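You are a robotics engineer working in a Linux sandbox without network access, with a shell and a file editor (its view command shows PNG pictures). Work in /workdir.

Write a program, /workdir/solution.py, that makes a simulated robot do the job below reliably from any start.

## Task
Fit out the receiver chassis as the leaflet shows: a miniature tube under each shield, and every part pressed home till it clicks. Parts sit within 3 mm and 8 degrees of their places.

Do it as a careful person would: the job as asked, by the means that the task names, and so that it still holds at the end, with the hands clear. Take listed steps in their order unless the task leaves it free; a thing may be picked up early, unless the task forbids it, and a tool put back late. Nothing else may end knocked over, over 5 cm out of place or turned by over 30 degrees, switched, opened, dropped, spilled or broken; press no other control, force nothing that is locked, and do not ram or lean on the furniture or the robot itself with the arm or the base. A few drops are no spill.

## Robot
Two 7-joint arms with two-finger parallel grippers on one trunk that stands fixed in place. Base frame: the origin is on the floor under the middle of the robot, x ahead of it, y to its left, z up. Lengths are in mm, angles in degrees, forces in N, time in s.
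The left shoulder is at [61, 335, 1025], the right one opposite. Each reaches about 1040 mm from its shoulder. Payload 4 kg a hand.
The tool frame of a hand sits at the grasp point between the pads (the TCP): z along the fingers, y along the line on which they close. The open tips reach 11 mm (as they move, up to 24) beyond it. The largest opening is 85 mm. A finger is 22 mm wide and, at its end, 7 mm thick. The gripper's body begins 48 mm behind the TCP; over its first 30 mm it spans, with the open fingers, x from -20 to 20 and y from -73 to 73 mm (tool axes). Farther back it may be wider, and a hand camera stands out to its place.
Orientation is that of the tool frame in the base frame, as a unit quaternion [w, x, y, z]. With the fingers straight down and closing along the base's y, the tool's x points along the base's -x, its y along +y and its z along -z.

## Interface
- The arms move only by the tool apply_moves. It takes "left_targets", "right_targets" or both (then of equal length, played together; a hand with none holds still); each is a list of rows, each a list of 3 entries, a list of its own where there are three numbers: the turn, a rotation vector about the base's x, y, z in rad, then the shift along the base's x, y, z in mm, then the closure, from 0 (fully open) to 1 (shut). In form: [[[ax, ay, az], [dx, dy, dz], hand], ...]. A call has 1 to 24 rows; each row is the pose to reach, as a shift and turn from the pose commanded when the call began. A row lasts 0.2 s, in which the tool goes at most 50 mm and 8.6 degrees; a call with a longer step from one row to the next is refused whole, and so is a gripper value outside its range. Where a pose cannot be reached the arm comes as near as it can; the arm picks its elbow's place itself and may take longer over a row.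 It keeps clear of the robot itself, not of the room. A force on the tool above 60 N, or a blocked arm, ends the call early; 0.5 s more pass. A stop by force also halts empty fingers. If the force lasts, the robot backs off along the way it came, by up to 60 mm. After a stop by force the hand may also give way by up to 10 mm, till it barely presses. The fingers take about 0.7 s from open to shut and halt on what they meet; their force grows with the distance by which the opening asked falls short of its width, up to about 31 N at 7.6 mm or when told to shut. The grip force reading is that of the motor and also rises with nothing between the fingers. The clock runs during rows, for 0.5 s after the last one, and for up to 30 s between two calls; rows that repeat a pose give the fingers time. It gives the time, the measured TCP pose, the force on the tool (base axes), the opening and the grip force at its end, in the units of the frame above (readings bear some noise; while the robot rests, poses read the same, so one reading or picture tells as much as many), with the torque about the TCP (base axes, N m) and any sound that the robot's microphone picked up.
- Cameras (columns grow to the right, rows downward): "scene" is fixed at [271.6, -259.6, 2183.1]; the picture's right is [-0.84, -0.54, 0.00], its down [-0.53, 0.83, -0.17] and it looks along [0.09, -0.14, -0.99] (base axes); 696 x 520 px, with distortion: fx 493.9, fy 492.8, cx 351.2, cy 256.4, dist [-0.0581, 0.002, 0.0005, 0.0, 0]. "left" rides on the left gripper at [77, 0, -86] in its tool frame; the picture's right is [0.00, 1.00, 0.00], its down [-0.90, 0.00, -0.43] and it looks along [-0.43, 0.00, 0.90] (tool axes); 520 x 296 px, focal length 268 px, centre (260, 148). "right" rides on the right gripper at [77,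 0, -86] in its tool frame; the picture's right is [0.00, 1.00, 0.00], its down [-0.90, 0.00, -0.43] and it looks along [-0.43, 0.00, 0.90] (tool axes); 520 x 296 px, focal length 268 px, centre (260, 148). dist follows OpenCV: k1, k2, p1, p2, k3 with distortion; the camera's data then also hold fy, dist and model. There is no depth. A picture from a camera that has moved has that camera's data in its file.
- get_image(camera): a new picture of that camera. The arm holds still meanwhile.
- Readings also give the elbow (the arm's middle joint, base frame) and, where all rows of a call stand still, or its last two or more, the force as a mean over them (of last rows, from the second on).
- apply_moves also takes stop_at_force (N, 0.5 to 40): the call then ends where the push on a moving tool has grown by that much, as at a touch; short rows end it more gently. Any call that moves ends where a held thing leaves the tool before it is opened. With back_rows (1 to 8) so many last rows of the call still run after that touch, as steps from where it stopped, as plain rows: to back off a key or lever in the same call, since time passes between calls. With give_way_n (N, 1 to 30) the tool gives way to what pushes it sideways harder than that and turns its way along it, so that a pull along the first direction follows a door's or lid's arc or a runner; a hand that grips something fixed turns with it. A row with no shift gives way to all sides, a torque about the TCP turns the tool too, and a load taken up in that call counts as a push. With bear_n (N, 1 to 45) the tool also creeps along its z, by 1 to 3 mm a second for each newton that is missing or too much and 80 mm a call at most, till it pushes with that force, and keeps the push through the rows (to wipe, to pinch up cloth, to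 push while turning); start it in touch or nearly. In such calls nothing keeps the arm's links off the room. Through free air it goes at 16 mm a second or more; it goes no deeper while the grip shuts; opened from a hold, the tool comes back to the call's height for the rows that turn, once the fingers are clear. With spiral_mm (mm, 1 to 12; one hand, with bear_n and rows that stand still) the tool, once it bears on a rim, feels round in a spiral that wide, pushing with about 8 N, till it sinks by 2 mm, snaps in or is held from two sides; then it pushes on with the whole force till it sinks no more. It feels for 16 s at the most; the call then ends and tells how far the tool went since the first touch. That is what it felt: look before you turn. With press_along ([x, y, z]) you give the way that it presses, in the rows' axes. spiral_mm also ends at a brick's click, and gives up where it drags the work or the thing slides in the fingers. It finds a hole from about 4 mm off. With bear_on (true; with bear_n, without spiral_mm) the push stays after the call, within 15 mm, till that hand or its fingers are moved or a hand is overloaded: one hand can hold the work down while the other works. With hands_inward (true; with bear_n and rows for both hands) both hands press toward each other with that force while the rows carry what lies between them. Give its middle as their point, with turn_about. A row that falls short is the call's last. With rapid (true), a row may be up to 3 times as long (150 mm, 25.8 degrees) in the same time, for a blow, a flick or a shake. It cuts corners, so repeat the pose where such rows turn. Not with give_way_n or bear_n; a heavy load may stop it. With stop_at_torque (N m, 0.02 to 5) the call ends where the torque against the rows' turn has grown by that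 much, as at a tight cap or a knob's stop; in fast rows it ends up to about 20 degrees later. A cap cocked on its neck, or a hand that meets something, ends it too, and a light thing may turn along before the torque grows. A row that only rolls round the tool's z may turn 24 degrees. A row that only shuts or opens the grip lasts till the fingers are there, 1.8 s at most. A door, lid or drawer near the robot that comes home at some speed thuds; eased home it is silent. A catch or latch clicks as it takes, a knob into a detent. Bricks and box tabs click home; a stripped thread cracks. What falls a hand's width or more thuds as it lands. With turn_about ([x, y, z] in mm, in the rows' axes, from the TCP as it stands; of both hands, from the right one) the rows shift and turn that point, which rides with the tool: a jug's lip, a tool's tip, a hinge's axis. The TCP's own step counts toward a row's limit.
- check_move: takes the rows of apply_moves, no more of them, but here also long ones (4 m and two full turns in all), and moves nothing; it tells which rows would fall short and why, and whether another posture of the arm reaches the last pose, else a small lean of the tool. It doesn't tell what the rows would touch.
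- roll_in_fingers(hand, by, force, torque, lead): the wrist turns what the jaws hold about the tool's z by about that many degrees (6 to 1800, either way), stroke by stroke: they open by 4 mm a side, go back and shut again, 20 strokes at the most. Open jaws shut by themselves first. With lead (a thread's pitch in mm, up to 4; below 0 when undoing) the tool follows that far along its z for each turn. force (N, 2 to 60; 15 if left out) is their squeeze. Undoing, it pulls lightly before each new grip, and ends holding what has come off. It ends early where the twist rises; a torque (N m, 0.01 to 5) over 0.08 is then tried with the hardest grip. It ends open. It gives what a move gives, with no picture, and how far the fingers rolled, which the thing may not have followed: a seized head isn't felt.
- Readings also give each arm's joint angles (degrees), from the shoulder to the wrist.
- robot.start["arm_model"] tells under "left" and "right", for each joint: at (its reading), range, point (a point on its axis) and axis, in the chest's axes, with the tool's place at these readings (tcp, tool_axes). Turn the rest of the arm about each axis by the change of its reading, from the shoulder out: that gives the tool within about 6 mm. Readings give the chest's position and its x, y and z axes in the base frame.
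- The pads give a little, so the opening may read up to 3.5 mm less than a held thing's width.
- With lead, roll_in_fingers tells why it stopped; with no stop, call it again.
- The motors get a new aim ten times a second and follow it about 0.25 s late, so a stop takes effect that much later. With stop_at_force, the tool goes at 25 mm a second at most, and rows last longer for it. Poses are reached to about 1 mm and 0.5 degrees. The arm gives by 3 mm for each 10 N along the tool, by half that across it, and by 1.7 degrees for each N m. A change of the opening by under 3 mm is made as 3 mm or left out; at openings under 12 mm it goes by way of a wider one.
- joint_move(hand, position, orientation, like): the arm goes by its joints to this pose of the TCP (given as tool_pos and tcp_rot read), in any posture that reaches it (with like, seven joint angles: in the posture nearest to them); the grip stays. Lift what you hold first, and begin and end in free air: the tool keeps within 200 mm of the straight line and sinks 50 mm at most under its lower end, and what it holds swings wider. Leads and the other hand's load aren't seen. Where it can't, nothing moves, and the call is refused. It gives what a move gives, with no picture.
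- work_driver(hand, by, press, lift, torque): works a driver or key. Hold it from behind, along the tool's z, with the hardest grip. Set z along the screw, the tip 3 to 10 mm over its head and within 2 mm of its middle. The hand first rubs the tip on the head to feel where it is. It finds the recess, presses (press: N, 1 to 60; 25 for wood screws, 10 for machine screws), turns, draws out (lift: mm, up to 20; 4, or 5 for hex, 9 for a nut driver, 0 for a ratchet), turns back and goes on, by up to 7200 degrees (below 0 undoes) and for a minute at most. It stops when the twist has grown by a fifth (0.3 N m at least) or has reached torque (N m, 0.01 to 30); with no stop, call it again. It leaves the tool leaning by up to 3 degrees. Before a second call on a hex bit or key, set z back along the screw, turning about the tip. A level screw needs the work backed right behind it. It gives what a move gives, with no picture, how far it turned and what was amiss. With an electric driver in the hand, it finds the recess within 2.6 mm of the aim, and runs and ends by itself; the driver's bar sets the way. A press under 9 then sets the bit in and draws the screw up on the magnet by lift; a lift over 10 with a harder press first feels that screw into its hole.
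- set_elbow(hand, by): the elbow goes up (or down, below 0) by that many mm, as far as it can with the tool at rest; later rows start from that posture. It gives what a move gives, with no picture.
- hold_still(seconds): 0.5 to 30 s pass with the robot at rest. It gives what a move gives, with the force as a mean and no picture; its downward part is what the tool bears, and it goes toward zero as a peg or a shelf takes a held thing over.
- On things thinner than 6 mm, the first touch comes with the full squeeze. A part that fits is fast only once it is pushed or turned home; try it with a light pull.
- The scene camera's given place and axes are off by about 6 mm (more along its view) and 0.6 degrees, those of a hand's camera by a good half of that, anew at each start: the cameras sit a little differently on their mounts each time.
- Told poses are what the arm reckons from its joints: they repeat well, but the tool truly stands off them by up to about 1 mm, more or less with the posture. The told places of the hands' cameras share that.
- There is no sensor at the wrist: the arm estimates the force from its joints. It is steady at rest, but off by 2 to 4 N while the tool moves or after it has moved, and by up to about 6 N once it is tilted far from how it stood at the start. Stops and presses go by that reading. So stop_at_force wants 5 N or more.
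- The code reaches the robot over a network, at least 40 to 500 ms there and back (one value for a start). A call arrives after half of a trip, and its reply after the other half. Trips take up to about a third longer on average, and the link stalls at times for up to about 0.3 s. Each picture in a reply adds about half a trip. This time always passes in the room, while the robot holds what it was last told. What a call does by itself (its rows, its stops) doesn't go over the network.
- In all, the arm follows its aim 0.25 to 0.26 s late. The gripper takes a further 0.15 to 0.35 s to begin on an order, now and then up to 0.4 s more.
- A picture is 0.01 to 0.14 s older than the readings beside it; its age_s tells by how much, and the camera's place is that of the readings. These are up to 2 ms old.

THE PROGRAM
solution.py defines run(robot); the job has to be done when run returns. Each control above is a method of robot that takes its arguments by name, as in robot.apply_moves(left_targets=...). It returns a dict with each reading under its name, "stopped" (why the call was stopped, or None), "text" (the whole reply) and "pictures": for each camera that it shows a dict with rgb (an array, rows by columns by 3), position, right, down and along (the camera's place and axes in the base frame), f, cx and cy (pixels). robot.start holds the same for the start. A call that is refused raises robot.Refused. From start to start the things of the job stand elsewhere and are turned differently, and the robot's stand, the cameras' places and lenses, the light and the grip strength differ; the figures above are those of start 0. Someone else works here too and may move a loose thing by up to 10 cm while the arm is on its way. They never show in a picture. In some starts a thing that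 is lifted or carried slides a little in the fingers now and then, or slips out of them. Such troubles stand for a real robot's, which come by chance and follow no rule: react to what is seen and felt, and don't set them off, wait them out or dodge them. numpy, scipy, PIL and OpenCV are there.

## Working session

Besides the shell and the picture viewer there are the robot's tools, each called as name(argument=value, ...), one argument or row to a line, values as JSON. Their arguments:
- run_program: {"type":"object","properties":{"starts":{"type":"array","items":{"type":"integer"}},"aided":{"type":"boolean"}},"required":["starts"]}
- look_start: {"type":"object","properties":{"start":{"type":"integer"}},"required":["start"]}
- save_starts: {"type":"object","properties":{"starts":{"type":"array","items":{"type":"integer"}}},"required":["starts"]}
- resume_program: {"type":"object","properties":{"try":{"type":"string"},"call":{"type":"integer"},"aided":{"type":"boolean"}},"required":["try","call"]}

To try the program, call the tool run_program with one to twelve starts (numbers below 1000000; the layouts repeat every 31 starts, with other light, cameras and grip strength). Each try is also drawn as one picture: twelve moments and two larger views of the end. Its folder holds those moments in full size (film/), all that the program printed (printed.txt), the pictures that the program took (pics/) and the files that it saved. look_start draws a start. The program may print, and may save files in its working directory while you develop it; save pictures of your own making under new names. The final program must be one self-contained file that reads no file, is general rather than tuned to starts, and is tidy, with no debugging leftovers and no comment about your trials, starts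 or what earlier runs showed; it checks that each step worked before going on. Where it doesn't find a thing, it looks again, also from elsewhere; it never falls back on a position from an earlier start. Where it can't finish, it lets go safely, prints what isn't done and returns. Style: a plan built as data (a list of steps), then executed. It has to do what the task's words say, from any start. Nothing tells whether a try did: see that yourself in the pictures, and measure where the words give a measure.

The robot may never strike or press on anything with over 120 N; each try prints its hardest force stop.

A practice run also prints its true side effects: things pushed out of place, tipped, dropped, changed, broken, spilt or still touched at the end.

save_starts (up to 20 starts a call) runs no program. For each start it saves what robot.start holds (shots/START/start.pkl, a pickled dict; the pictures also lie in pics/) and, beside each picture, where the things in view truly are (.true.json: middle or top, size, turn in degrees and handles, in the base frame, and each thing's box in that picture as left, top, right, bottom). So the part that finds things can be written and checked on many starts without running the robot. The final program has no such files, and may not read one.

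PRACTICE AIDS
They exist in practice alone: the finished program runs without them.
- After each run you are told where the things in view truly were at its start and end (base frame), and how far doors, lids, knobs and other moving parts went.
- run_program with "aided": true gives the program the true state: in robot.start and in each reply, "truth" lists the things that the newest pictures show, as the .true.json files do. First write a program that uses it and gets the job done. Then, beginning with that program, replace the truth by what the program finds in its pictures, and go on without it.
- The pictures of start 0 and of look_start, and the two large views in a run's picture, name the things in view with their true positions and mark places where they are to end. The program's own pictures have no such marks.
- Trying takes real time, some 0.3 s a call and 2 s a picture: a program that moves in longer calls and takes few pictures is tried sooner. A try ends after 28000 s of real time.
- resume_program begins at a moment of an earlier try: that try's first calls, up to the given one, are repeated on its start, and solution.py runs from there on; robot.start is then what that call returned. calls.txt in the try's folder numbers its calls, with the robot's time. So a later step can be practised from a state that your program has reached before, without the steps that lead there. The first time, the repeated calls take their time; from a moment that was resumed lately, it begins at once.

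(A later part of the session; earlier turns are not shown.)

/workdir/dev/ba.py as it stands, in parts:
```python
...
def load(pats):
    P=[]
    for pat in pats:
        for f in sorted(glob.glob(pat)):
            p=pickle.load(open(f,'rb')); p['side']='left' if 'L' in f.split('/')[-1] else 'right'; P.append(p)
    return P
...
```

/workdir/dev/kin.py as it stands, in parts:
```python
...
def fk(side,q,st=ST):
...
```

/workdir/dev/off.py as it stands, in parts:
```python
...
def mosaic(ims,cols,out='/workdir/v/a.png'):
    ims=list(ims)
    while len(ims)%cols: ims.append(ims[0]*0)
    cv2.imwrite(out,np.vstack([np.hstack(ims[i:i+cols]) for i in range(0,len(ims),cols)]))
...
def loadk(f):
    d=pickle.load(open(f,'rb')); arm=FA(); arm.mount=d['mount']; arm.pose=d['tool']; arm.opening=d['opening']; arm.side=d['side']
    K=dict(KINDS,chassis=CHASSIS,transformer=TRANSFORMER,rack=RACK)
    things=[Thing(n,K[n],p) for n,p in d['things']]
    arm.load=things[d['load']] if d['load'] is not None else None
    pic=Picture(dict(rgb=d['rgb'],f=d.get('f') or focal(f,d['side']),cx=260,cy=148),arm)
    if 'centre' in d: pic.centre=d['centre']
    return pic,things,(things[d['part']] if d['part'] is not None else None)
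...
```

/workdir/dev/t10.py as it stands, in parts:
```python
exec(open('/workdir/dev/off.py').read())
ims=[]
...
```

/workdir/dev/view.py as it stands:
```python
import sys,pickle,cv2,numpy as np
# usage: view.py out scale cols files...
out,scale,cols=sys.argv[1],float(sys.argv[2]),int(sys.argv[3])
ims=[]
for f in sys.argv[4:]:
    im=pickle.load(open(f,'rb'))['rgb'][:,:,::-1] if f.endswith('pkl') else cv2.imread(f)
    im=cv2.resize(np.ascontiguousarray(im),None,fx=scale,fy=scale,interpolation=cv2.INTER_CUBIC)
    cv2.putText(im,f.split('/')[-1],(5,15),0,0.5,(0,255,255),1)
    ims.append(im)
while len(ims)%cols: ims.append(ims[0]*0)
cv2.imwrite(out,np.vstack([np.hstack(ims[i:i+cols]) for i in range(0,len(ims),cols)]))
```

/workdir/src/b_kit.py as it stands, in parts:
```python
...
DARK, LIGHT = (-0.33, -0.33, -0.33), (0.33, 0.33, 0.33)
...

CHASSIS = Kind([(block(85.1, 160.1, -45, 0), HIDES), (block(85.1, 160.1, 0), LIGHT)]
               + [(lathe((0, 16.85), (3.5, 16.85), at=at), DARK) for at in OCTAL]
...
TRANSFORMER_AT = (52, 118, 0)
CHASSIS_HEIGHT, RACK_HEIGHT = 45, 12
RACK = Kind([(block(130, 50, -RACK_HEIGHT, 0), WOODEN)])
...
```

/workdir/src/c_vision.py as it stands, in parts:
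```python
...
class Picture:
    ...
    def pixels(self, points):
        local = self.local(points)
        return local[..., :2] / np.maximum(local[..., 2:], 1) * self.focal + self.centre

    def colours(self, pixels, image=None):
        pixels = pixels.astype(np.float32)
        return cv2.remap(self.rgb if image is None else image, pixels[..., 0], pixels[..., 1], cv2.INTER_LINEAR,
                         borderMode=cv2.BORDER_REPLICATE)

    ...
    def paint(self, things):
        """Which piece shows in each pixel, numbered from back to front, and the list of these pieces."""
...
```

```bash
cd /workdir; grep -h "FAIL\|!!" runs/016_*/log.txt | cut -c1-110 | sort | uniq -c | sort -rn | head -24; grep -h "^drop" runs/016_start3/log.txt | cut -c1-260 | head -3; grep -n -B5 -m1 "fell short" runs/016_start2/calls.log | cut -c1-140;  grep -n  "^r.* -5[0-9][0-9]\.\| -6[0-9][0-9]\." runs/016_start2/calls.log | cut -c1-140 | head -20
```

```text
      8 FAIL2 the right arm fell short
      3 FAIL knob the right arm fell short
      3 FAIL green can the right arm fell short
      2 FAIL2 the right arm stopped: stopped in row 2 (right hand): the arm was blocked; the commanded pose is now the
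      2 FAIL2 the left arm fell short
      2 FAIL yellow can there is no room for the hand
      2 FAIL short tube the right arm fell short
      2 FAIL shield the shield is not where it was
      2 FAIL shield the right arm fell short
      2 FAIL red can the right arm fell short
      2 FAIL miniature tube the miniature tube is not where it was
      2 FAIL knob the right arm stopped: stopped in row 6 (right hand): the arm was blocked (upper arm on something ou
      2 FAIL knob the right arm stopped: stopped in row 11 (right hand): the arm was blocked (upper arm on something o
      1 FAIL yellow can the right arm stopped: stopped in row 8 (right hand): the arm was blocked (upper arm on someth
      1 FAIL yellow can the left arm fell short
      1 FAIL tall tube the left arm fell short
      1 FAIL shield there is no room for the hand
      1 FAIL shield the shield does not go in
      1 FAIL shield the shield did not click
      1 FAIL red tube the right arm fell short
      1 FAIL red can the right arm stopped: stopped in row 4 (right hand): the arm was blocked; the commanded pose is 
      1 FAIL miniature tube there is no room for the hand
      1 FAIL miniature tube the right arm stopped: stopped in row 9 (right hand): the arm was blocked; the commanded p
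      1 FAIL miniature tube the right arm fell short
drop 2 short tube [737.4 -312.9 770.0] {'name': 'short glass tube', 'centre': [856.0, -336.0, 756.0], 'size': [31.0, 31.0, 78.0], 'yaw': 50.0, 'tilt': 93, 'foot_top_z': [732.0, 780.0]}
drop 5 miniature tube [653.8 14.2 770.0] {'name': 'miniature tube', 'centre': [642.0, 20.0, 749.0], 'size': [18.0, 18.0, 54.0], 'yaw': -132.0, 'tilt': 90, 'foot_top_z': [736.0, 762.0]}
drop 8 miniature tube [645.0 -425.1 770.0] {'name': 'miniature tube', 'centre': [641.0, -474.0, 782.0], 'size': [18.0, 18.0, 54.0], 'yaw': -73.0, 'tilt': 0, 'foot_top_z': [755.0, 809.0]}
178-#   topped False
179-r t=227.4 n=3 {} p=[ 713.3 -254.   889.8] op=0.0 gf=20.2 F=[ 0.9 -1.9 -2.6] None None
180-# FAIL black tube the black tube did not click
181-r t=228.7 n=2 {} p=[ 713.2 -254.1  960.2] op=0.0 gf=20.7 F=[ 0.6  1.  -2.3] None None
182-r t=233.3 n=14 {} p=[709.8 -10.5 959.5] op=53.2 gf=0.0 F=[-0.5 -0.5 -0.3] None None
183:# FAIL red tube the right arm fell short
```

```bash
cd /workdir && sed -n 183,200p runs/016_start2/calls.log | cut -c1-200; grep -h "blocked" runs/016_*/calls.log | cut -c1-190 | head -12; grep -h -B1 "FAIL.*fell short" runs/016_*/calls.log | grep -v FAIL | cut -c1-70 | grep -v "^--" | head -40 | paste - - ; grep "^take" runs/016_start2/log.txt | cut -c1-30,60-140
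```

```text
# FAIL red tube the right arm fell short
r t=234.4 n=1 {} p=[709.9 -10.3 960.3] op=53.2 gf=0.1 F=[-0.6 -0.7 -0.1] None None
r t=238.0 n=13 {} p=[ 499.9 -429.9 1050.4] op=53.2 gf=0.1 F=[-1.3 -0.7  0.1] None None
l t=251.1 n=16 {} p=[656.1  78.1 870.2] op=45.1 gf=0.1 F=[-1.2  2.5 -0.6] None None
# take miniature tube left
l t=253.5 n=2 {} p=[653.5  78.1 836.7] op=25.1 gf=0.1 F=[-1.   1.4  0.4] None None
l t=256.0 n=8 {'stop_at_force': 8} p=[653.   77.7 800. ] op=25.1 gf=0.1 F=[-0.3  2.3  0.7] None None
l t=257.6 n=1 {} p=[653.   77.8 800.1] op=18.4 gf=28.0 F=[-0.2  2.3  0.8] None None
#   gripped 18.4
l t=259.2 n=3 {} p=[653.2  78.3 813. ] op=18.4 gf=28.0 F=[-0.8  2.3 -0.9] None None
      T miniature tube c=[659.  80. 788.] tilt=0 yaw=-85.0 rel=[-0.7 -1.1 25.7]
l t=260.9 n=3 {} p=[652.8  51.5 866.7] op=18.4 gf=27.9 F=[-0.1  0.5 -1.4] None None
      T miniature tube c=[659.  54. 842.] tilt=0 yaw=-86.0 rel=[-0.2 -1.9 25.5]
l t=262.6 n=4 {} p=[651.9  17.8 865.2] op=26.5 gf=0.1 F=[ 0.6  1.4 -1.7] None None
      T miniature tube c=[703.  15. 750.] tilt=87 yaw=130.0 rel=[ 19.5   4.7 124.4]
l t=263.9 n=2 {} p=[652.2  18.3 940.5] op=26.5 gf=0.1 F=[-1.5  0.4 -2.3] None None
      T miniature tube c=[704.  15. 749.] tilt=90 yaw=108.0 rel=[  0.9   4.6 198.3]
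l t=265.9 n=5 {} p=[625.1  19.8 989.1] op=84.8 gf=0.0 F=[-0.4  0.9 -0.1] None None
r t=518.2 n=10 {} p=[ 641.  -485.   909.8] op=85.2 gf=0.0 F=[-0.1  1.2 -0.5] stopped in row 10 (right hand): the arm was blocked (forearm on something outside); the commanded pose is now the
# FAIL green can the right arm stopped: stopped in row 10 (right hand): the arm was blocked (forearm on something outside); the commanded pose is now the measured one
r t=519.4 n=2 {} p=[ 640.9 -485.4  949.4] op=85.2 gf=0.1 F=[-0.9  0.4 -1.1] stopped in row 2 (right hand): the arm was blocked; the commanded pose is now the measured one None
# FAIL2 the right arm stopped: stopped in row 2 (right hand): the arm was blocked; the commanded pose is now the measured one
r t=587.4 n=10 {} p=[ 630.  -250.4  942.4] op=85.3 gf=0.1 F=[-0.6  1.2  1.3] stopped in row 8 (right hand): the arm was blocked (upper arm on something outside); the commanded pose is now th
# FAIL yellow can the right arm stopped: stopped in row 8 (right hand): the arm was blocked (upper arm on something outside); the commanded pose is now the measured one
r t=639.4 n=11 {} p=[ 553.2 -370.4  857.7] op=51.3 gf=0.0 F=[ 2.5 -2.3 -0.7] stopped in row 11 (right hand): the arm was blocked (upper arm on something outside); the commanded pose is now t
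# FAIL knob the right arm stopped: stopped in row 11 (right hand): the arm was blocked (upper arm on something outside); the commanded pose is now the measured one
r t=645.2 n=6 {} p=[ 540.7 -412.3  926.3] op=51.3 gf=0.1 F=[ 2.2 -0.7 -2.9] stopped in row 6 (right hand): the arm was blocked (upper arm on something outside); the commanded pose is now the
# FAIL knob the right arm stopped: stopped in row 6 (right hand): the arm was blocked (upper arm on something outside); the commanded pose is now the measured one
r t=340.3 n=10 {} p=[ 594.2 -512.5  900. ] op=85.2 gf=0.0 F=[ 0.6  1.1 -1.8] stopped in row 9 (right hand): the arm was blocked; the commanded pose is now the measured one None
# FAIL miniature tube the right arm stopped: stopped in row 9 (right hand): the arm was blocked; the commanded pose is now the measured one
r t=138.9 n=15 {} p=[ 727.8 -475.4 1050.2] op=54.8 gf=0.1 F=[-0.1 -0.4	      T yellow coil can c=[ 657. -166.  855.] tilt=0 yaw=-90.0 rel=[-7
l t=487.3 n=2 {} p=[ 648.2 -165.4  944.5] op=30.0 gf=0.1 F=[-0.2 -0.2 	r t=233.3 n=14 {} p=[709.8 -10.5 959.5] op=53.2 gf=0.0 F=[-0.5 -0.5 -0
r t=526.4 n=12 {} p=[ 642.9 -409.1  893.2] op=52.1 gf=0.1 F=[-0.5 -0.1	r t=527.7 n=2 {} p=[ 641.3 -409.4  909. ] op=52.1 gf=0.0 F=[ 1.4 -0.7 
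      T green coil can c=[ 657. -251.  849.] tilt=0 yaw=-90.0 rel=[-0.	      T green coil can c=[ 627. -250.  800.] tilt=90 yaw=-24.0 rel=[-4
r t=646.3 n=1 {} p=[ 537.3 -413.1  940.1] op=51.3 gf=0.2 F=[ 2.6 -1.2 	r t=464.2 n=8 {} p=[ 718.8 -410.7  887.7] op=48.8 gf=0.2 F=[-0.9  0.6 
r t=465.5 n=2 {} p=[ 717.4 -410.6  919. ] op=48.8 gf=0.0 F=[ 0.2 -0.4 	r t=507.7 n=16 {} p=[ 729.9 -426.   909.2] op=49.2 gf=0.0 F=[ 0.9  0.4
r t=508.7 n=2 {} p=[ 728.8 -427.7  916.9] op=49.2 gf=0.1 F=[ 0.3  1.1 	r t=570.3 n=2 {} p=[ 573.6 -470.1  814.6] op=30.8 gf=0.1 F=[ 0.  -0.1 
r t=592.2 n=10 {} p=[ 542.4 -371.   893.2] op=85.2 gf=0.0 F=[-0.9 -0.6	r t=654.3 n=10 {} p=[ 673.2 -453.7  892. ] op=85.2 gf=0.1 F=[ 0.3  3.1
r t=697.0 n=10 {} p=[ 542.3 -375.7  896. ] op=85.2 gf=0.1 F=[ 1.4  2.5	r t=80.6 n=2 {} p=[ 708.9 -117.6  894.5] op=34.3 gf=34.8 F=[ 0.4 -1.  
      T filter capacitor c=[661. -97. 807.] tilt=86 yaw=-118.0 rel=[-7	r t=128.6 n=14 {} p=[ 791.4 -468.3 1049.9] op=55.1 gf=0.2 F=[ 1.3 -0.3
      T red coil can c=[655. -71. 845.] tilt=1 yaw=-89.0 rel=[-3.3 -0.	r t=403.5 n=3 {} p=[652.9 -77.8 953.5] op=30.7 gf=0.1 F=[ 1.4 -0.6  0.
r t=400.6 n=10 {} p=[ 605.7 -344.7  931.7] op=85.2 gf=0.0 F=[-1.1 -3.2	      T tall glass tube c=[ 715. -157.  867.] tilt=1 yaw=-90.0 rel=[-1
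      T tall glass tube c=[808. -13. 765.] tilt=91 yaw=0.0 rel=[ -89.8	      T miniature tube c=[ 659. -208.  857.] tilt=5 yaw=-89.0 rel=[-0.
      T miniature tube c=[ 686. -254.  797.] tilt=90 yaw=165.0 rel=[ -	
take capacitor right 1.00 [-0..0] [-14.6 55.6 -9.9 48.9 -5.5 68.7 63.7]
take tall tube right 1.00 [3.90] [21.2 59.0 -15.7 51.7 -10.0 35.8 37.5]
take short tube right 1.00 [0.0.0] [-26.6 62.9 -23.3 40.3 -4.4 73.9 80.0]
take black tube right 1.00 [0.0] [17.7 65.1 -44.5 48.6 -123.9 -51.4 148.4]
take miniature tube left 0.81  0.0] [23.4 46.1 -5.8 72.1 16.2 50.3 -41.1]
take miniature tube right 1.00 0.0] [39.9 55.0 -10.0 53.9 20.0 61.1 -46.9]
take miniature tube right 1.00 -0.0] [-18.9 45.7 -19.6 74.6 14.9 57.3 10.1]
take miniature tube right 1.00.0 -0.0] [-29.6 43.5 -24.2 80.6 16.4 55.1 25.3]
take shield right 1.00 [0.4 -0 [19.0 60.9 -51.3 56.0 -129.8 -71.9 141.1]
take shield left 1.00 [-3.2 0.18.0 39.1 -2.4 86.7 6.8 34.3 -11.5]
take shield right 1.00 [1.1 -0[-20.9 34.8 -7.5 94.2 -9.8 41.1 52.4]
take red can right 1.00 [-1.2 0] [-30.6 81.6 -102.9 59.5 -88.9 -100.6 162.7]
take yellow can right 1.00 [2.0] [23.0 78.5 -85.5 48.0 -74.2 -81.7 114.2]
take green can right 1.00 [0.00] [-33.3 79.6 -97.5 54.0 -93.2 -97.3 170.4]
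take knob right 1.00 [0.1 0.9 4.7 77.8 -88.9 62.4 -96.4 -93.4 107.8]
```

```bash
cd /workdir && cat dev/kin.py; python3 - <<'EOF'
import pickle,numpy as np
d=pickle.load(open('/workdir/shots/2/start.pkl','rb'))
for s in ('right',):
    m=d['arm_model'][s]
    for k,v in m.items(): print(k, v if k!='joints' else '\n'.join(map(str,v)))
EOF
python3 - <<'EOF'
import cv2
a=cv2.imread('/workdir/runs/016_start2/film.png'); print(a.shape)
import glob; print(sorted(glob.glob('/workdir/runs/016_start2/film/*')))
EOF
```

```text
import numpy as np, pickle
from scipy.spatial.transform import Rotation as Rot
from scipy.optimize import least_squares
exec(open('/workdir/dev/base.py').read())
ST=pickle.load(open('/workdir/shots/0/start.pkl','rb'))
def fk(side,q,st=ST):
    m=st['arm_model'][side]; R=np.eye(3); t=np.zeros(3); pts=[]
    for i in range(7):
        a=np.array(m['axis'][i]); a/=np.linalg.norm(a); p=np.array(m['point'][i])
        pts.append(R@p+t)
        Ri=Rot.from_rotvec(a*np.radians(q[i]-m['at'][i])).as_matrix()
        t=t+R@(p-Ri@p); R=R@Ri
    c=np.array(st['chest position'])
    return R@np.array(m['tcp'])+t+c, R@np.array(m['tool_axes']).T, np.array(pts)+c
def ik(side,p,R,q0):
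    def f(q):
        pp,RR,_=fk(side,q); return np.r_[pp-p,200*Rot.from_matrix(RR@R.T).as_rotvec(),0.01*(q-q0)]
    rg=np.array(ST['arm_model'][side]['range'])
    s=least_squares(f,np.array(q0,float),bounds=(rg[:,0],rg[:,1])); return s.x,np.linalg.norm(s.fun[:6])
def ori(yaw,tilt): return rz(yaw)@ry(-tilt)@rz(180)@DOWN
if __name__=='__main__':
    np.set_printoptions(precision=1,suppress=True)
    for side,p in (('right',[600,-330,980]),('left',[600,200,980]),('right',[700,-150,950]),('right',[800,-420,900])):
        q,e=ik(side,np.array(p),ori(0,25),[0,30,0,80,0,50,0]); print(side,p,q,e,fk(side,q)[2][3])
    print(fk('right',[40.5, 67.4, 86.3, 47.9, -74.4, 77.7, -171.5])[0])
at [-56.64, 8.05, -3.59, 105.28, 0.57, 66.67, -127.1]
range [[-175.0, 175.0], [-126.0, 126.0], [-175.0, 175.0], [2.0, 145.0], [-175.0, 175.0], [-117.0, 117.0], [-175.0, 175.0]]
point [[60.0, -330.0, -128.4], [55.5, -333.0, 0.0], [66.4, -361.1, 208.3], [87.7, -381.8, 416.7], [208.3, -530.6, 334.2], [267.1, -608.1, 292.3], [267.2, -608.1, 124.9]]
axis [[0.0, 0.0, 1.0], [0.8353, 0.5498, 0.0], [-0.077, 0.1169, -0.9902], [0.7996, 0.6005, 0.0088], [-0.5542, 0.7322, 0.3958], [0.7972, 0.6037, -0.0004], [0.0002, 0.0004, 1.0]]
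slides [False, False, False, False, False, False, False]
tcp [267.2, -608.1, -17.2]
tool_axes [[-1.0, -0.0006, 0.0002], [-0.0006, 1.0, -0.0004], [-0.0002, -0.0004, -1.0]]
(1000, 1280, 3)
['/workdir/runs/016_start2/film/00_0s.png', '/workdir/runs/016_start2/film/01_35s.png', '/workdir/runs/016_start2/film/02_59s.png', '/workdir/runs/016_start2/film/03_98s.png', '/workdir/runs/016_start2/film/04_123s.png', '/workdir/runs/016_start2/film/05_154s.png', '/workdir/runs/016_start2/film/06_193s.png', '/workdir/runs/016_start2/film/07_246s.png', '/workdir/runs/016_start2/film/08_315s.png', '/workdir/runs/016_start2/film/09_436s.png', '/workdir/runs/016_start2/film/10_538s.png', '/workdir/runs/016_start2/film/11_648s.png']
```

```bash
cd /workdir && python3 - <<'EOF'
import sys; sys.path.insert(0,'dev')
from kin import *
np.set_printoptions(precision=0,suppress=True)
for q in ([-30.6,81.6,-102.9,59.5,-88.9,-100.6,162.7],[23.0,78.5,-85.5,48.0,-74.2,-81.7,114.2],[-33.3,79.6,-97.5,54.0,-93.2,-97.3,170.4],[4.7,77.8,-88.9,62.4,-96.4,-93.4,107.8],[-29.5,74.1,-44.0,23.0,8.2,77.5,74.2]):
    p,R,pts=fk('right',q); print(p,'elbow',pts[3],'wrist',pts[5])
import re,glob
E=[]
for f in glob.glob('runs/01[25]_*/log.txt'):
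    side=None
    for l in open(f):
        if l.startswith('take'): side='left' if ' left ' in l else 'right'
        if l.startswith('take') or l.startswith('  hover'):
            q=[float(x) for x in re.findall(r'\[([^\]]*)\]',l)[-1].split()]
            if side=='right': p,R,pts=fk(side,q); E.append(np.r_[pts[3],pts[5],q])
E=np.array(E); print(E.min(0),E.max(0),sep='\n')
EOF
python3 dev/view.py v/a.png 1 2 runs/016_start2/film/10_538s.png runs/016_start2/film/11_648s.png
```

```text
[ 699. -399.  873.] elbow [ 411. -553. 1092.] wrist [ 672. -402. 1182.]
[698. 132. 877.] elbow [ 443. -180. 1115.] wrist [ 544.  116. 1145.]
[ 708. -448.  871.] elbow [ 398. -567. 1107.] wrist [ 682. -453. 1179.]
[616. -23. 843.] elbow [ 469. -308. 1120.] wrist [ 588.  -19. 1152.]
[ 815. -457.  891.] elbow [ 407. -535. 1144.] wrist [ 714. -605. 1143.]
[ 273. -592. 1144.  492. -626. 1098.  -41.   32.  -49.   23.  -29.    7.
  -69.]
[ 423.  -66. 1384.  714.  145. 1228.   49.   74.   21.  101.   27.   78.
   84.]
```

View /workdir/v/a.png

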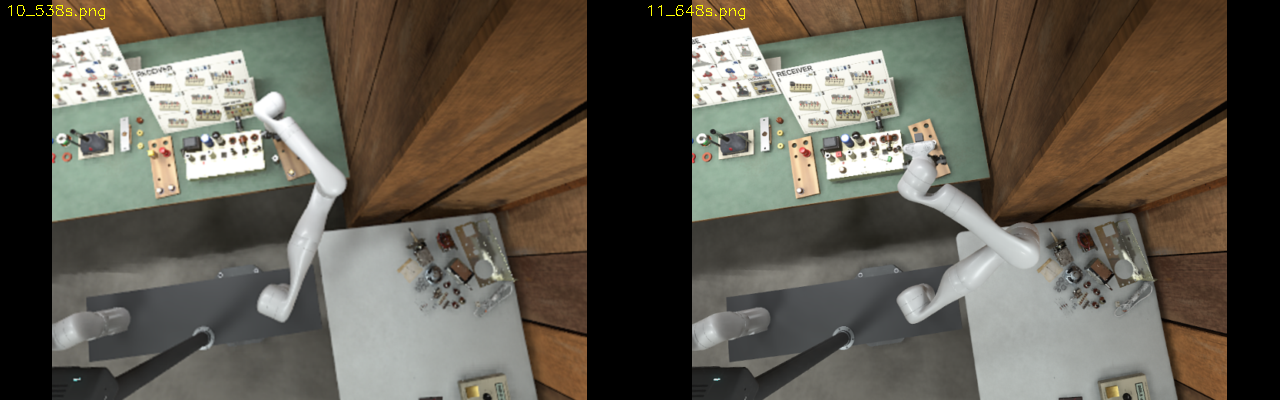

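```bash
cd /workdir && cat > dev/ds.py <<'EOF'
exec(open('/workdir/dev/off.py').read())
import ast
def cases(pattern='runs/016_*'):
    out=[]
    for d in sorted(glob.glob('/workdir/'+pattern)):
        for l in open(d+'/log.txt'):
            m=re.match(r'drop (\d+) (.*?) \[(.*?)\] (.*)',l)
            if m:
                i=int(m.group(1)); out.append(dict(dir=d,i=i,name=m.group(2),spot=np.array([float(x) for x in m.group(3).split()]),truth=ast.literal_eval(m.group(4)),
                    wide=sorted(glob.glob(d+'/k*_wide%02d_*'%i)),near=sorted(glob.glob(d+'/k*_near%02d_*'%i))))
    return out
if __name__=='__main__':
    C=cases(); ims=[]
    for k,c in enumerate(C):
        if not c['near']: continue
        im=pickle.load(open(c['near'][0],'rb'))['rgb'][58:238,170:350,::-1].copy()
        t=c['truth']; cv2.putText(im,'%d %s %s'%(k,c['name'][:6],'%d/%d'%(t['tilt'],t['yaw']) if t else '?'),(2,12),0,0.42,(0,255,255),1); ims.append(im)
    print(len(C),len(ims)); mosaic(ims,10)
EOF
python3 dev/ds.py
```

```text
71 70
```

View /workdir/v/a.png

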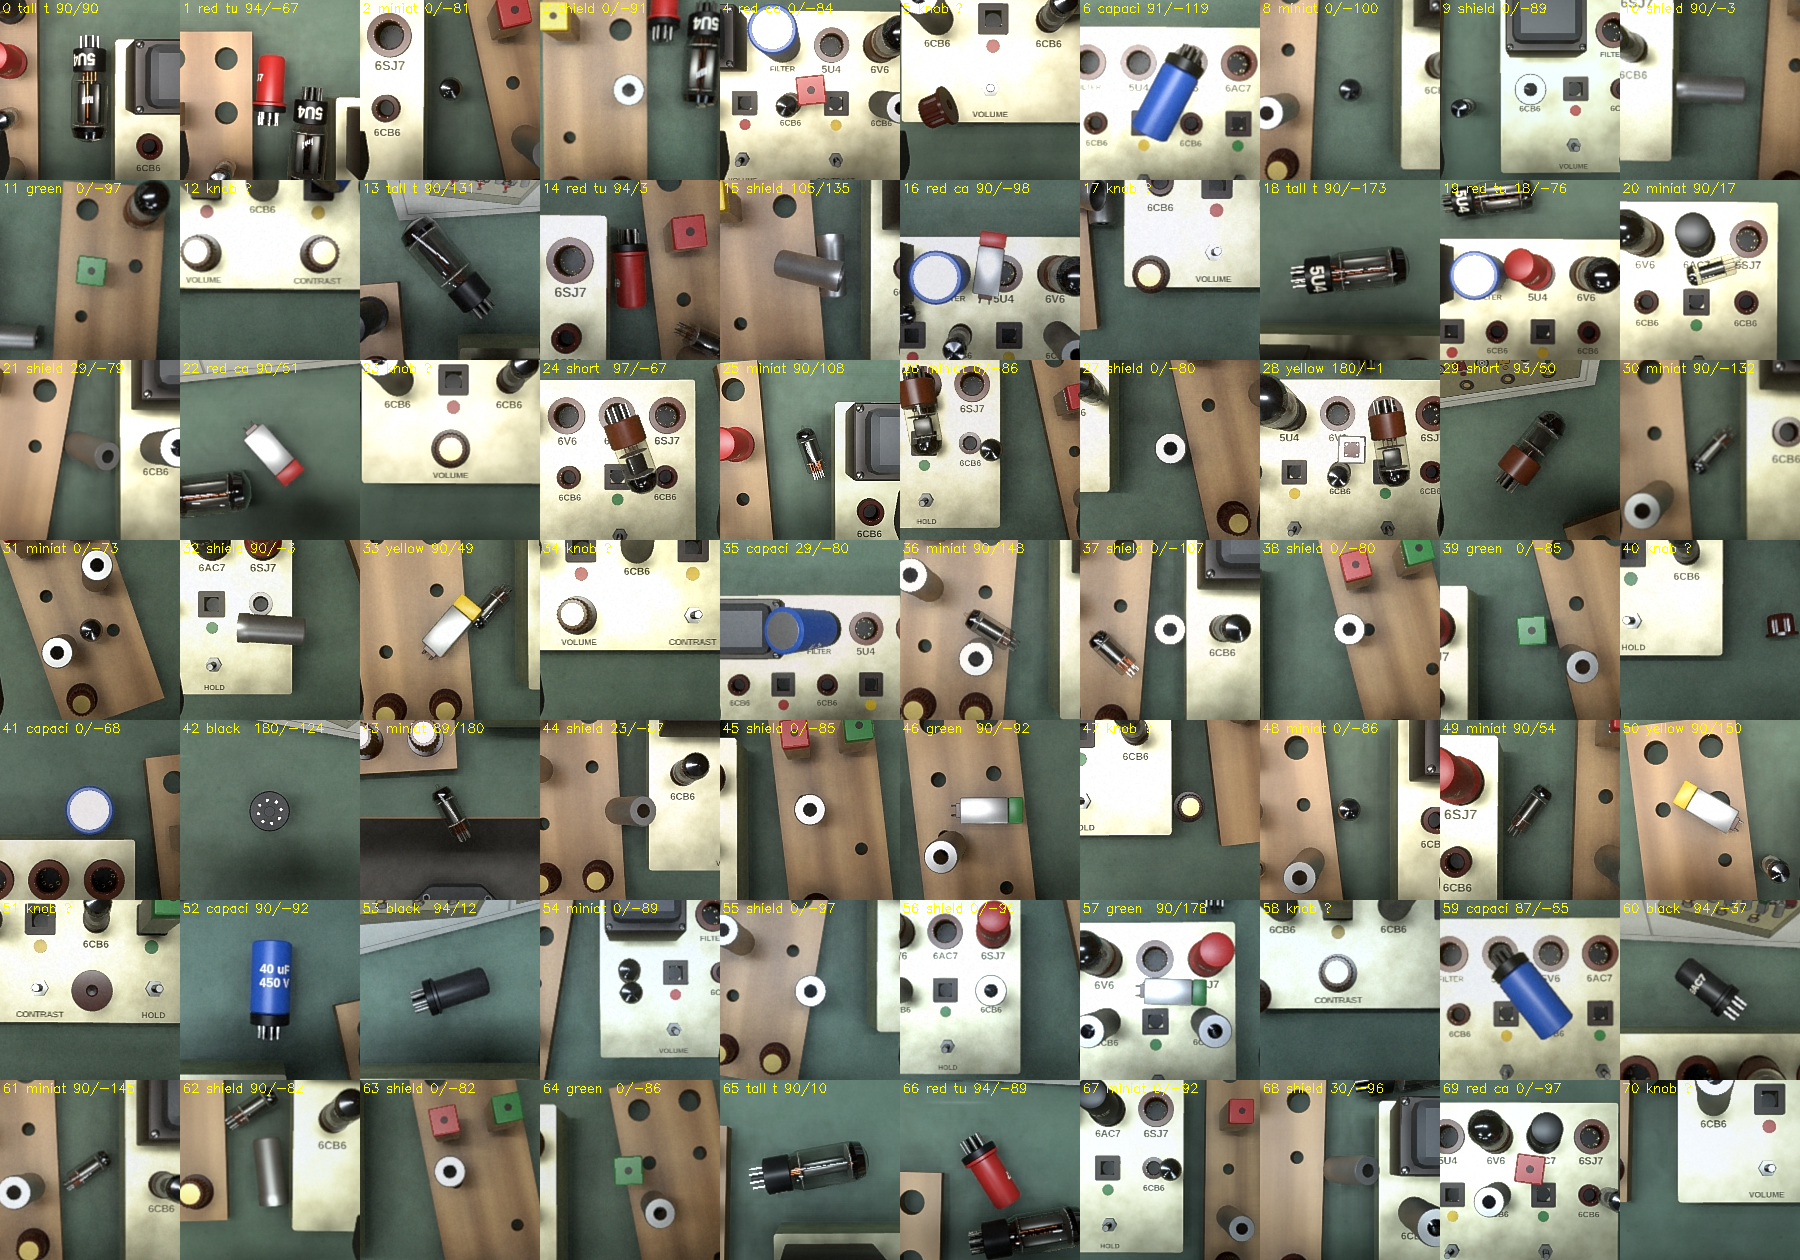

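```bash
cd /workdir && sed -i 's/CHASSIS_HEIGHT, RACK_HEIGHT = 45, 12/CHASSIS_HEIGHT, RACK_HEIGHT = 48, 15/; s/block(85.1, 160.1, -45, 0)/block(85.1, 160.1, -48, 0)/' src/b_kit.py && cat > dev/t11.py <<'EOF'
exec(open('/workdir/dev/ds.py').read().split("if __name__")[0])
C=cases(); ims=[]
for k in (52,65,24,66,60,20,37,50,22,10):
    c=C[k]; pic,_,_=loadk(c['near'][0]); t=c['truth']; cen=np.array(t['centre'])
    a=np.radians(t['yaw']); 
    # orthophoto at the centre's height, 3 px/mm, turned by yaw
    s=3.0; u,v=np.meshgrid((np.arange(340)-170)/s,(np.arange(340)-170)/s)
    P=cen+u[...,None]*np.array([np.cos(a),np.sin(a),0])+v[...,None]*np.array([np.sin(a),-np.cos(a),0])
    im=np.uint8(pic.colours(pic.pixels(P)))[:,:,::-1].copy()
    for g in range(-50,51,10):
        cv2.line(im,(int(170+g*s),0),(int(170+g*s),6+6*(g==0)),(0,255,255)); cv2.line(im,(0,int(170+g*s)),(6+6*(g==0),int(170+g*s)),(0,255,255))
    cv2.putText(im,'%d %s %s'%(k,c['name'],t['size']),(10,330),0,0.42,(0,255,255),1); ims.append(im)
mosaic(ims,5)
EOF
python3 dev/t11.py
```

```text
(no output)
```

View /workdir/v/a.png

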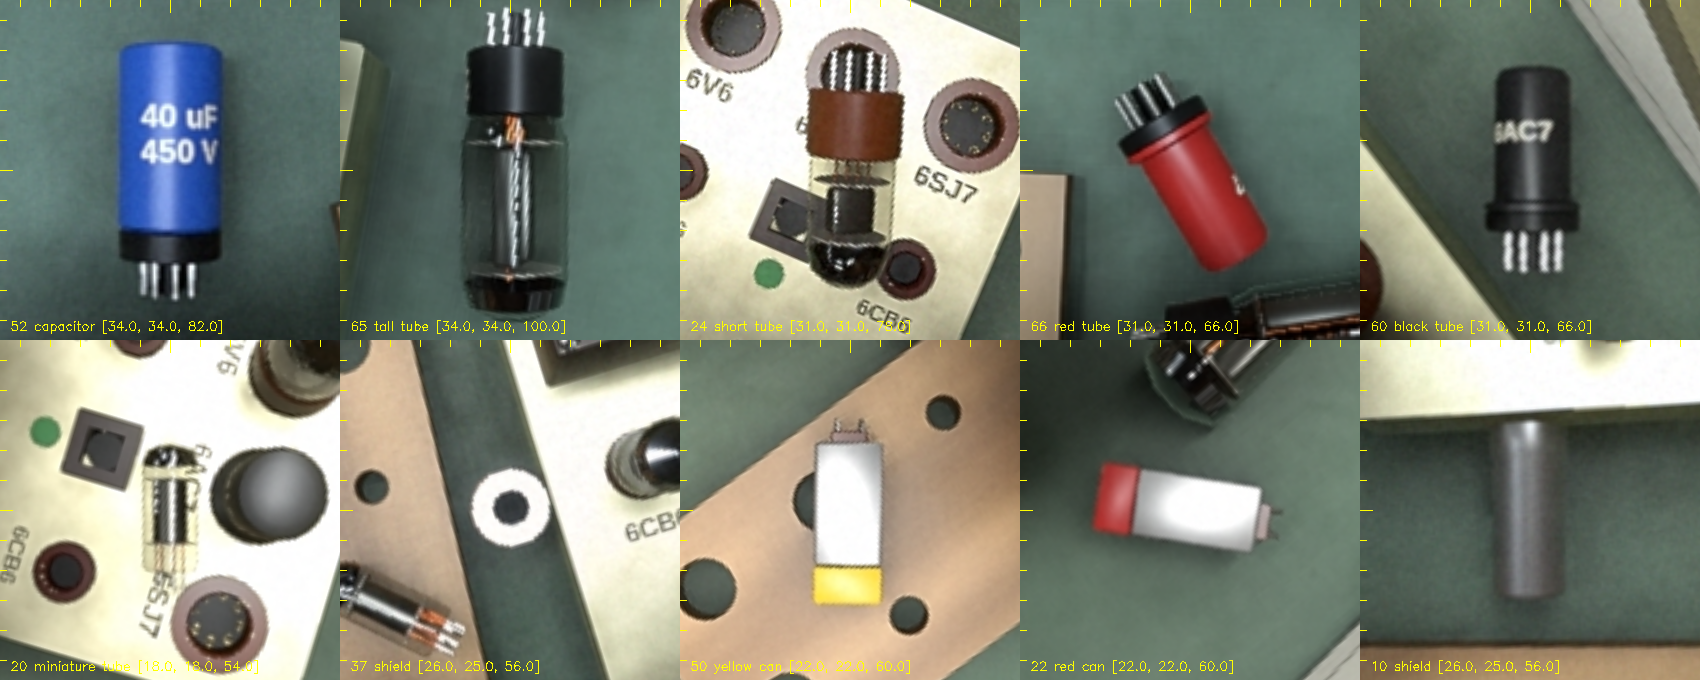

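```bash
cd /workdir && cat > dev/t12.py <<'EOF'
exec(open('/workdir/dev/ds.py').read().split("if __name__")[0])
C=cases(); seen=set()
for c in C:
    if c['dir'] in seen and c['i']<15 or not c['near']: continue
    seen.add(c['dir'])
    pic,things,_=loadk(c['near'][0]); things=[t for t in things]
    num,shown=pic.paint(things)
    out='%s %2d %s '%(c['dir'][-2:],c['i'],pic.arm.side[0])
    for nm in ('mat','rack','plate'):
        ids=[0] if nm=='mat' else [i+1 for i,s in enumerate(shown) if s[0] is not None and (s[0].name=='rack' if nm=='rack' else s[0].name=='chassis' and s[3] is LIGHT)]
        m=cv2.erode(np.uint8(np.isin(num,ids)),np.ones((7,7)))>0
        px=pic.rgb[m]
        if nm=='mat': px=px[px[:,1]>px[:,0]*1.12]
        if len(px)<300: out+=' '*44; continue
        l=np.log(px+8); f=np.c_[l.mean(1),l[:,0]-l[:,1],l[:,2]-l[:,1]]
        q=np.percentile(f,[5,50,95],axis=0)
        out+='|'+' '.join('%.1f'%v for v in q[:,0])+' r'+' '.join('%3d'%(100*v) for v in q[:,1])+' b'+' '.join('%3d'%(100*v) for v in q[:,2])
    print(out)
EOF
python3 dev/t12.py
```

```text
10  1 r |4.3 4.9 5.0 r-16 -14 -11 b-16 -14 -12|4.4 5.1 5.3 r 15  18  22 b-28 -21 -15|4.6 5.1 5.5 r  1   4   5 b-21 -19 -12
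10 16 r |4.1 4.5 4.7 r-16 -14 -11 b-15 -13 -11|3.9 4.9 5.1 r 17  21  26 b-40 -28 -22|4.5 5.2 5.6 r  0   3  14 b-22 -18   0
11  0 r |4.5 4.8 5.0 r-20 -17 -14 b-14 -12 -10|3.9 4.8 5.1 r 15  20  24 b-42 -32 -26|4.8 5.4 5.6 r-18   0   1 b-19 -15  36
11 15 r |4.2 4.6 4.8 r-20 -17 -14 b-14 -11  -9|4.3 4.8 5.1 r-11  17  22 b-29 -23 -16|4.9 5.3 5.6 r -1   0   1 b-18 -15  -1
11 18 r |4.3 4.5 4.7 r-20 -17 -13 b-14 -11  -8|3.8 4.9 5.1 r 15  19  23 b-43 -27 -24|4.7 5.3 5.6 r  0   0   3 b-20 -16   0
12  1 r |4.1 4.7 4.8 r-21 -17 -12 b-10  -8  -5|3.7 4.8 5.1 r 10  15  20 b-27 -17 -11|4.0 5.0 5.1 r -1   0   2 b-17 -14 -11
12 16 r |4.3 4.5 4.7 r-22 -18 -14 b-11  -8  -5|4.2 4.9 5.1 r 12  16  20 b-26 -19 -13|4.6 5.2 5.5 r -1   0   2 b-16 -11   1
13  1 r |4.3 4.7 4.8 r-18 -16 -13 b-15 -13 -11|3.6 4.9 5.0 r 15  19  24 b-43 -27 -22|3.6 4.6 5.0 r  1   3   7 b-25 -21 -18
13 16 r |4.1 4.4 4.7 r-17 -15 -12 b-15 -13 -11|3.8 4.9 5.1 r 16  20  24 b-38 -28 -23|4.7 5.3 5.6 r  0   2   4 b-21 -17  -2
t2  2 r |4.4 4.6 4.8 r-19 -15 -12 b-16 -13 -10|4.0 4.7 4.9 r 16  22  26 b-38 -31 -24|4.6 5.3 5.6 r  0   1   4 b-21 -16   0
t3  2 r |4.2 4.5 4.8 r-19 -16 -12 b-19 -16 -13|3.2 4.3 4.6 r -5  23  29 b-50 -36 -21                                            
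t3 17 r |4.3 4.5 4.7 r-19 -16 -13 b-18 -15 -13|3.7 4.9 5.1 r 15  21  25 b-55 -32 -26|4.7 5.3 5.6 r  0   1   4 b-24 -19   0
t4  0 r |4.5 4.8 4.9 r-22 -19 -16 b-13 -11  -8|4.0 4.9 5.1 r 12  15  21 b-40 -21 -15|4.6 5.0 5.5 r -1   0   2 b-20 -16  -1
t4 15 r |4.3 4.6 4.9 r-22 -19 -15 b-14 -11  -8|4.2 4.9 5.1 r 12  18  23 b-33 -28 -18|4.9 5.4 5.6 r -1   0   2 b-17 -13  -1
t4 18 r |4.1 4.4 4.5 r-22 -18 -14 b-14 -11  -8|4.5 4.7 4.8 r 18  21  24 b-36 -32 -27|4.9 5.5 5.6 r  0   0   1 b-17 -13  -1
t5  0 r |4.2 4.5 4.7 r-19 -16 -13 b-15 -12  -9|4.0 4.6 4.9 r 15  21  24 b-37 -28 -20|4.6 5.1 5.4 r  0   1   3 b-20 -16 -11
t5 15 r |4.2 4.5 4.7 r-19 -16 -12 b-15 -13 -10|4.2 4.8 5.1 r -1  18  23 b-31 -23  -4|4.8 5.3 5.6 r  0   1   3 b-19 -16  -3
t5 18 r |4.3 4.6 4.7 r-19 -16 -12 b-15 -13 -10|4.3 4.9 5.0 r 15  21  24 b-33 -29 -20|5.0 5.5 5.6 r  0   0   3 b-18 -13   0
t6  5 l |4.3 4.9 5.0 r-18 -15 -11 b-15 -13 -11|4.4 5.1 5.3 r 11  17  22 b-30 -22 -15|4.2 5.1 5.5 r-57   2   4 b-21 -18  65
t6 17 r |4.2 4.4 4.6 r-21 -17 -13 b-16 -13 -10|3.7 4.6 4.8 r 17  22  26 b-47 -36 -32|4.1 5.3 5.6 r-17   0   3 b-20 -16  34
t7  0 r |4.1 4.6 4.9 r-26 -23 -19 b -8  -5  -1|4.4 4.7 4.9 r 12  15  18 b-25 -22 -18|4.7 5.2 5.4 r -5  -4  -2 b-13 -10  -8
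t7 15 r |4.3 4.6 4.8 r-25 -22 -19 b -8  -5  -2|4.1 4.8 5.0 r 12  16  20 b-30 -26 -21|4.8 5.3 5.6 r -6  -3   0 b-13  -9   0
t7 18 r |4.1 4.4 4.6 r-26 -22 -13 b -8  -5   4|3.4 4.6 4.9 r  6  14  20 b-40 -26 -14|4.4 5.3 5.6 r -5  -4  -1 b-14  -9   0
t8  0 r |4.4 4.6 4.7 r-20 -18 -14 b-15 -13 -11|3.8 4.7 4.9 r 15  20  24 b-44 -33 -26|4.7 5.2 5.5 r-27   0   1 b-19 -16  44
t8 15 r |4.2 4.4 4.6 r-21 -17 -14 b-16 -13 -10|4.1 4.6 4.9 r -6  19  24 b-35 -29 -19|3.8 5.1 5.5 r -4   0   5 b-22 -16   0
t9  1 r |4.3 4.7 4.8 r-25 -23 -18 b-10  -9  -6|3.7 5.0 5.2 r  6  11  14 b-34 -19 -12|4.7 4.9 5.0 r -5  -3  -2 b-17 -15 -13
t9 16 r |4.3 4.6 4.8 r-25 -23 -17 b-10  -8  -6|4.2 5.0 5.1 r  8  11  15 b-25 -19 -14|4.8 5.2 5.5 r -4  -3  -1 b-16 -13   1
```

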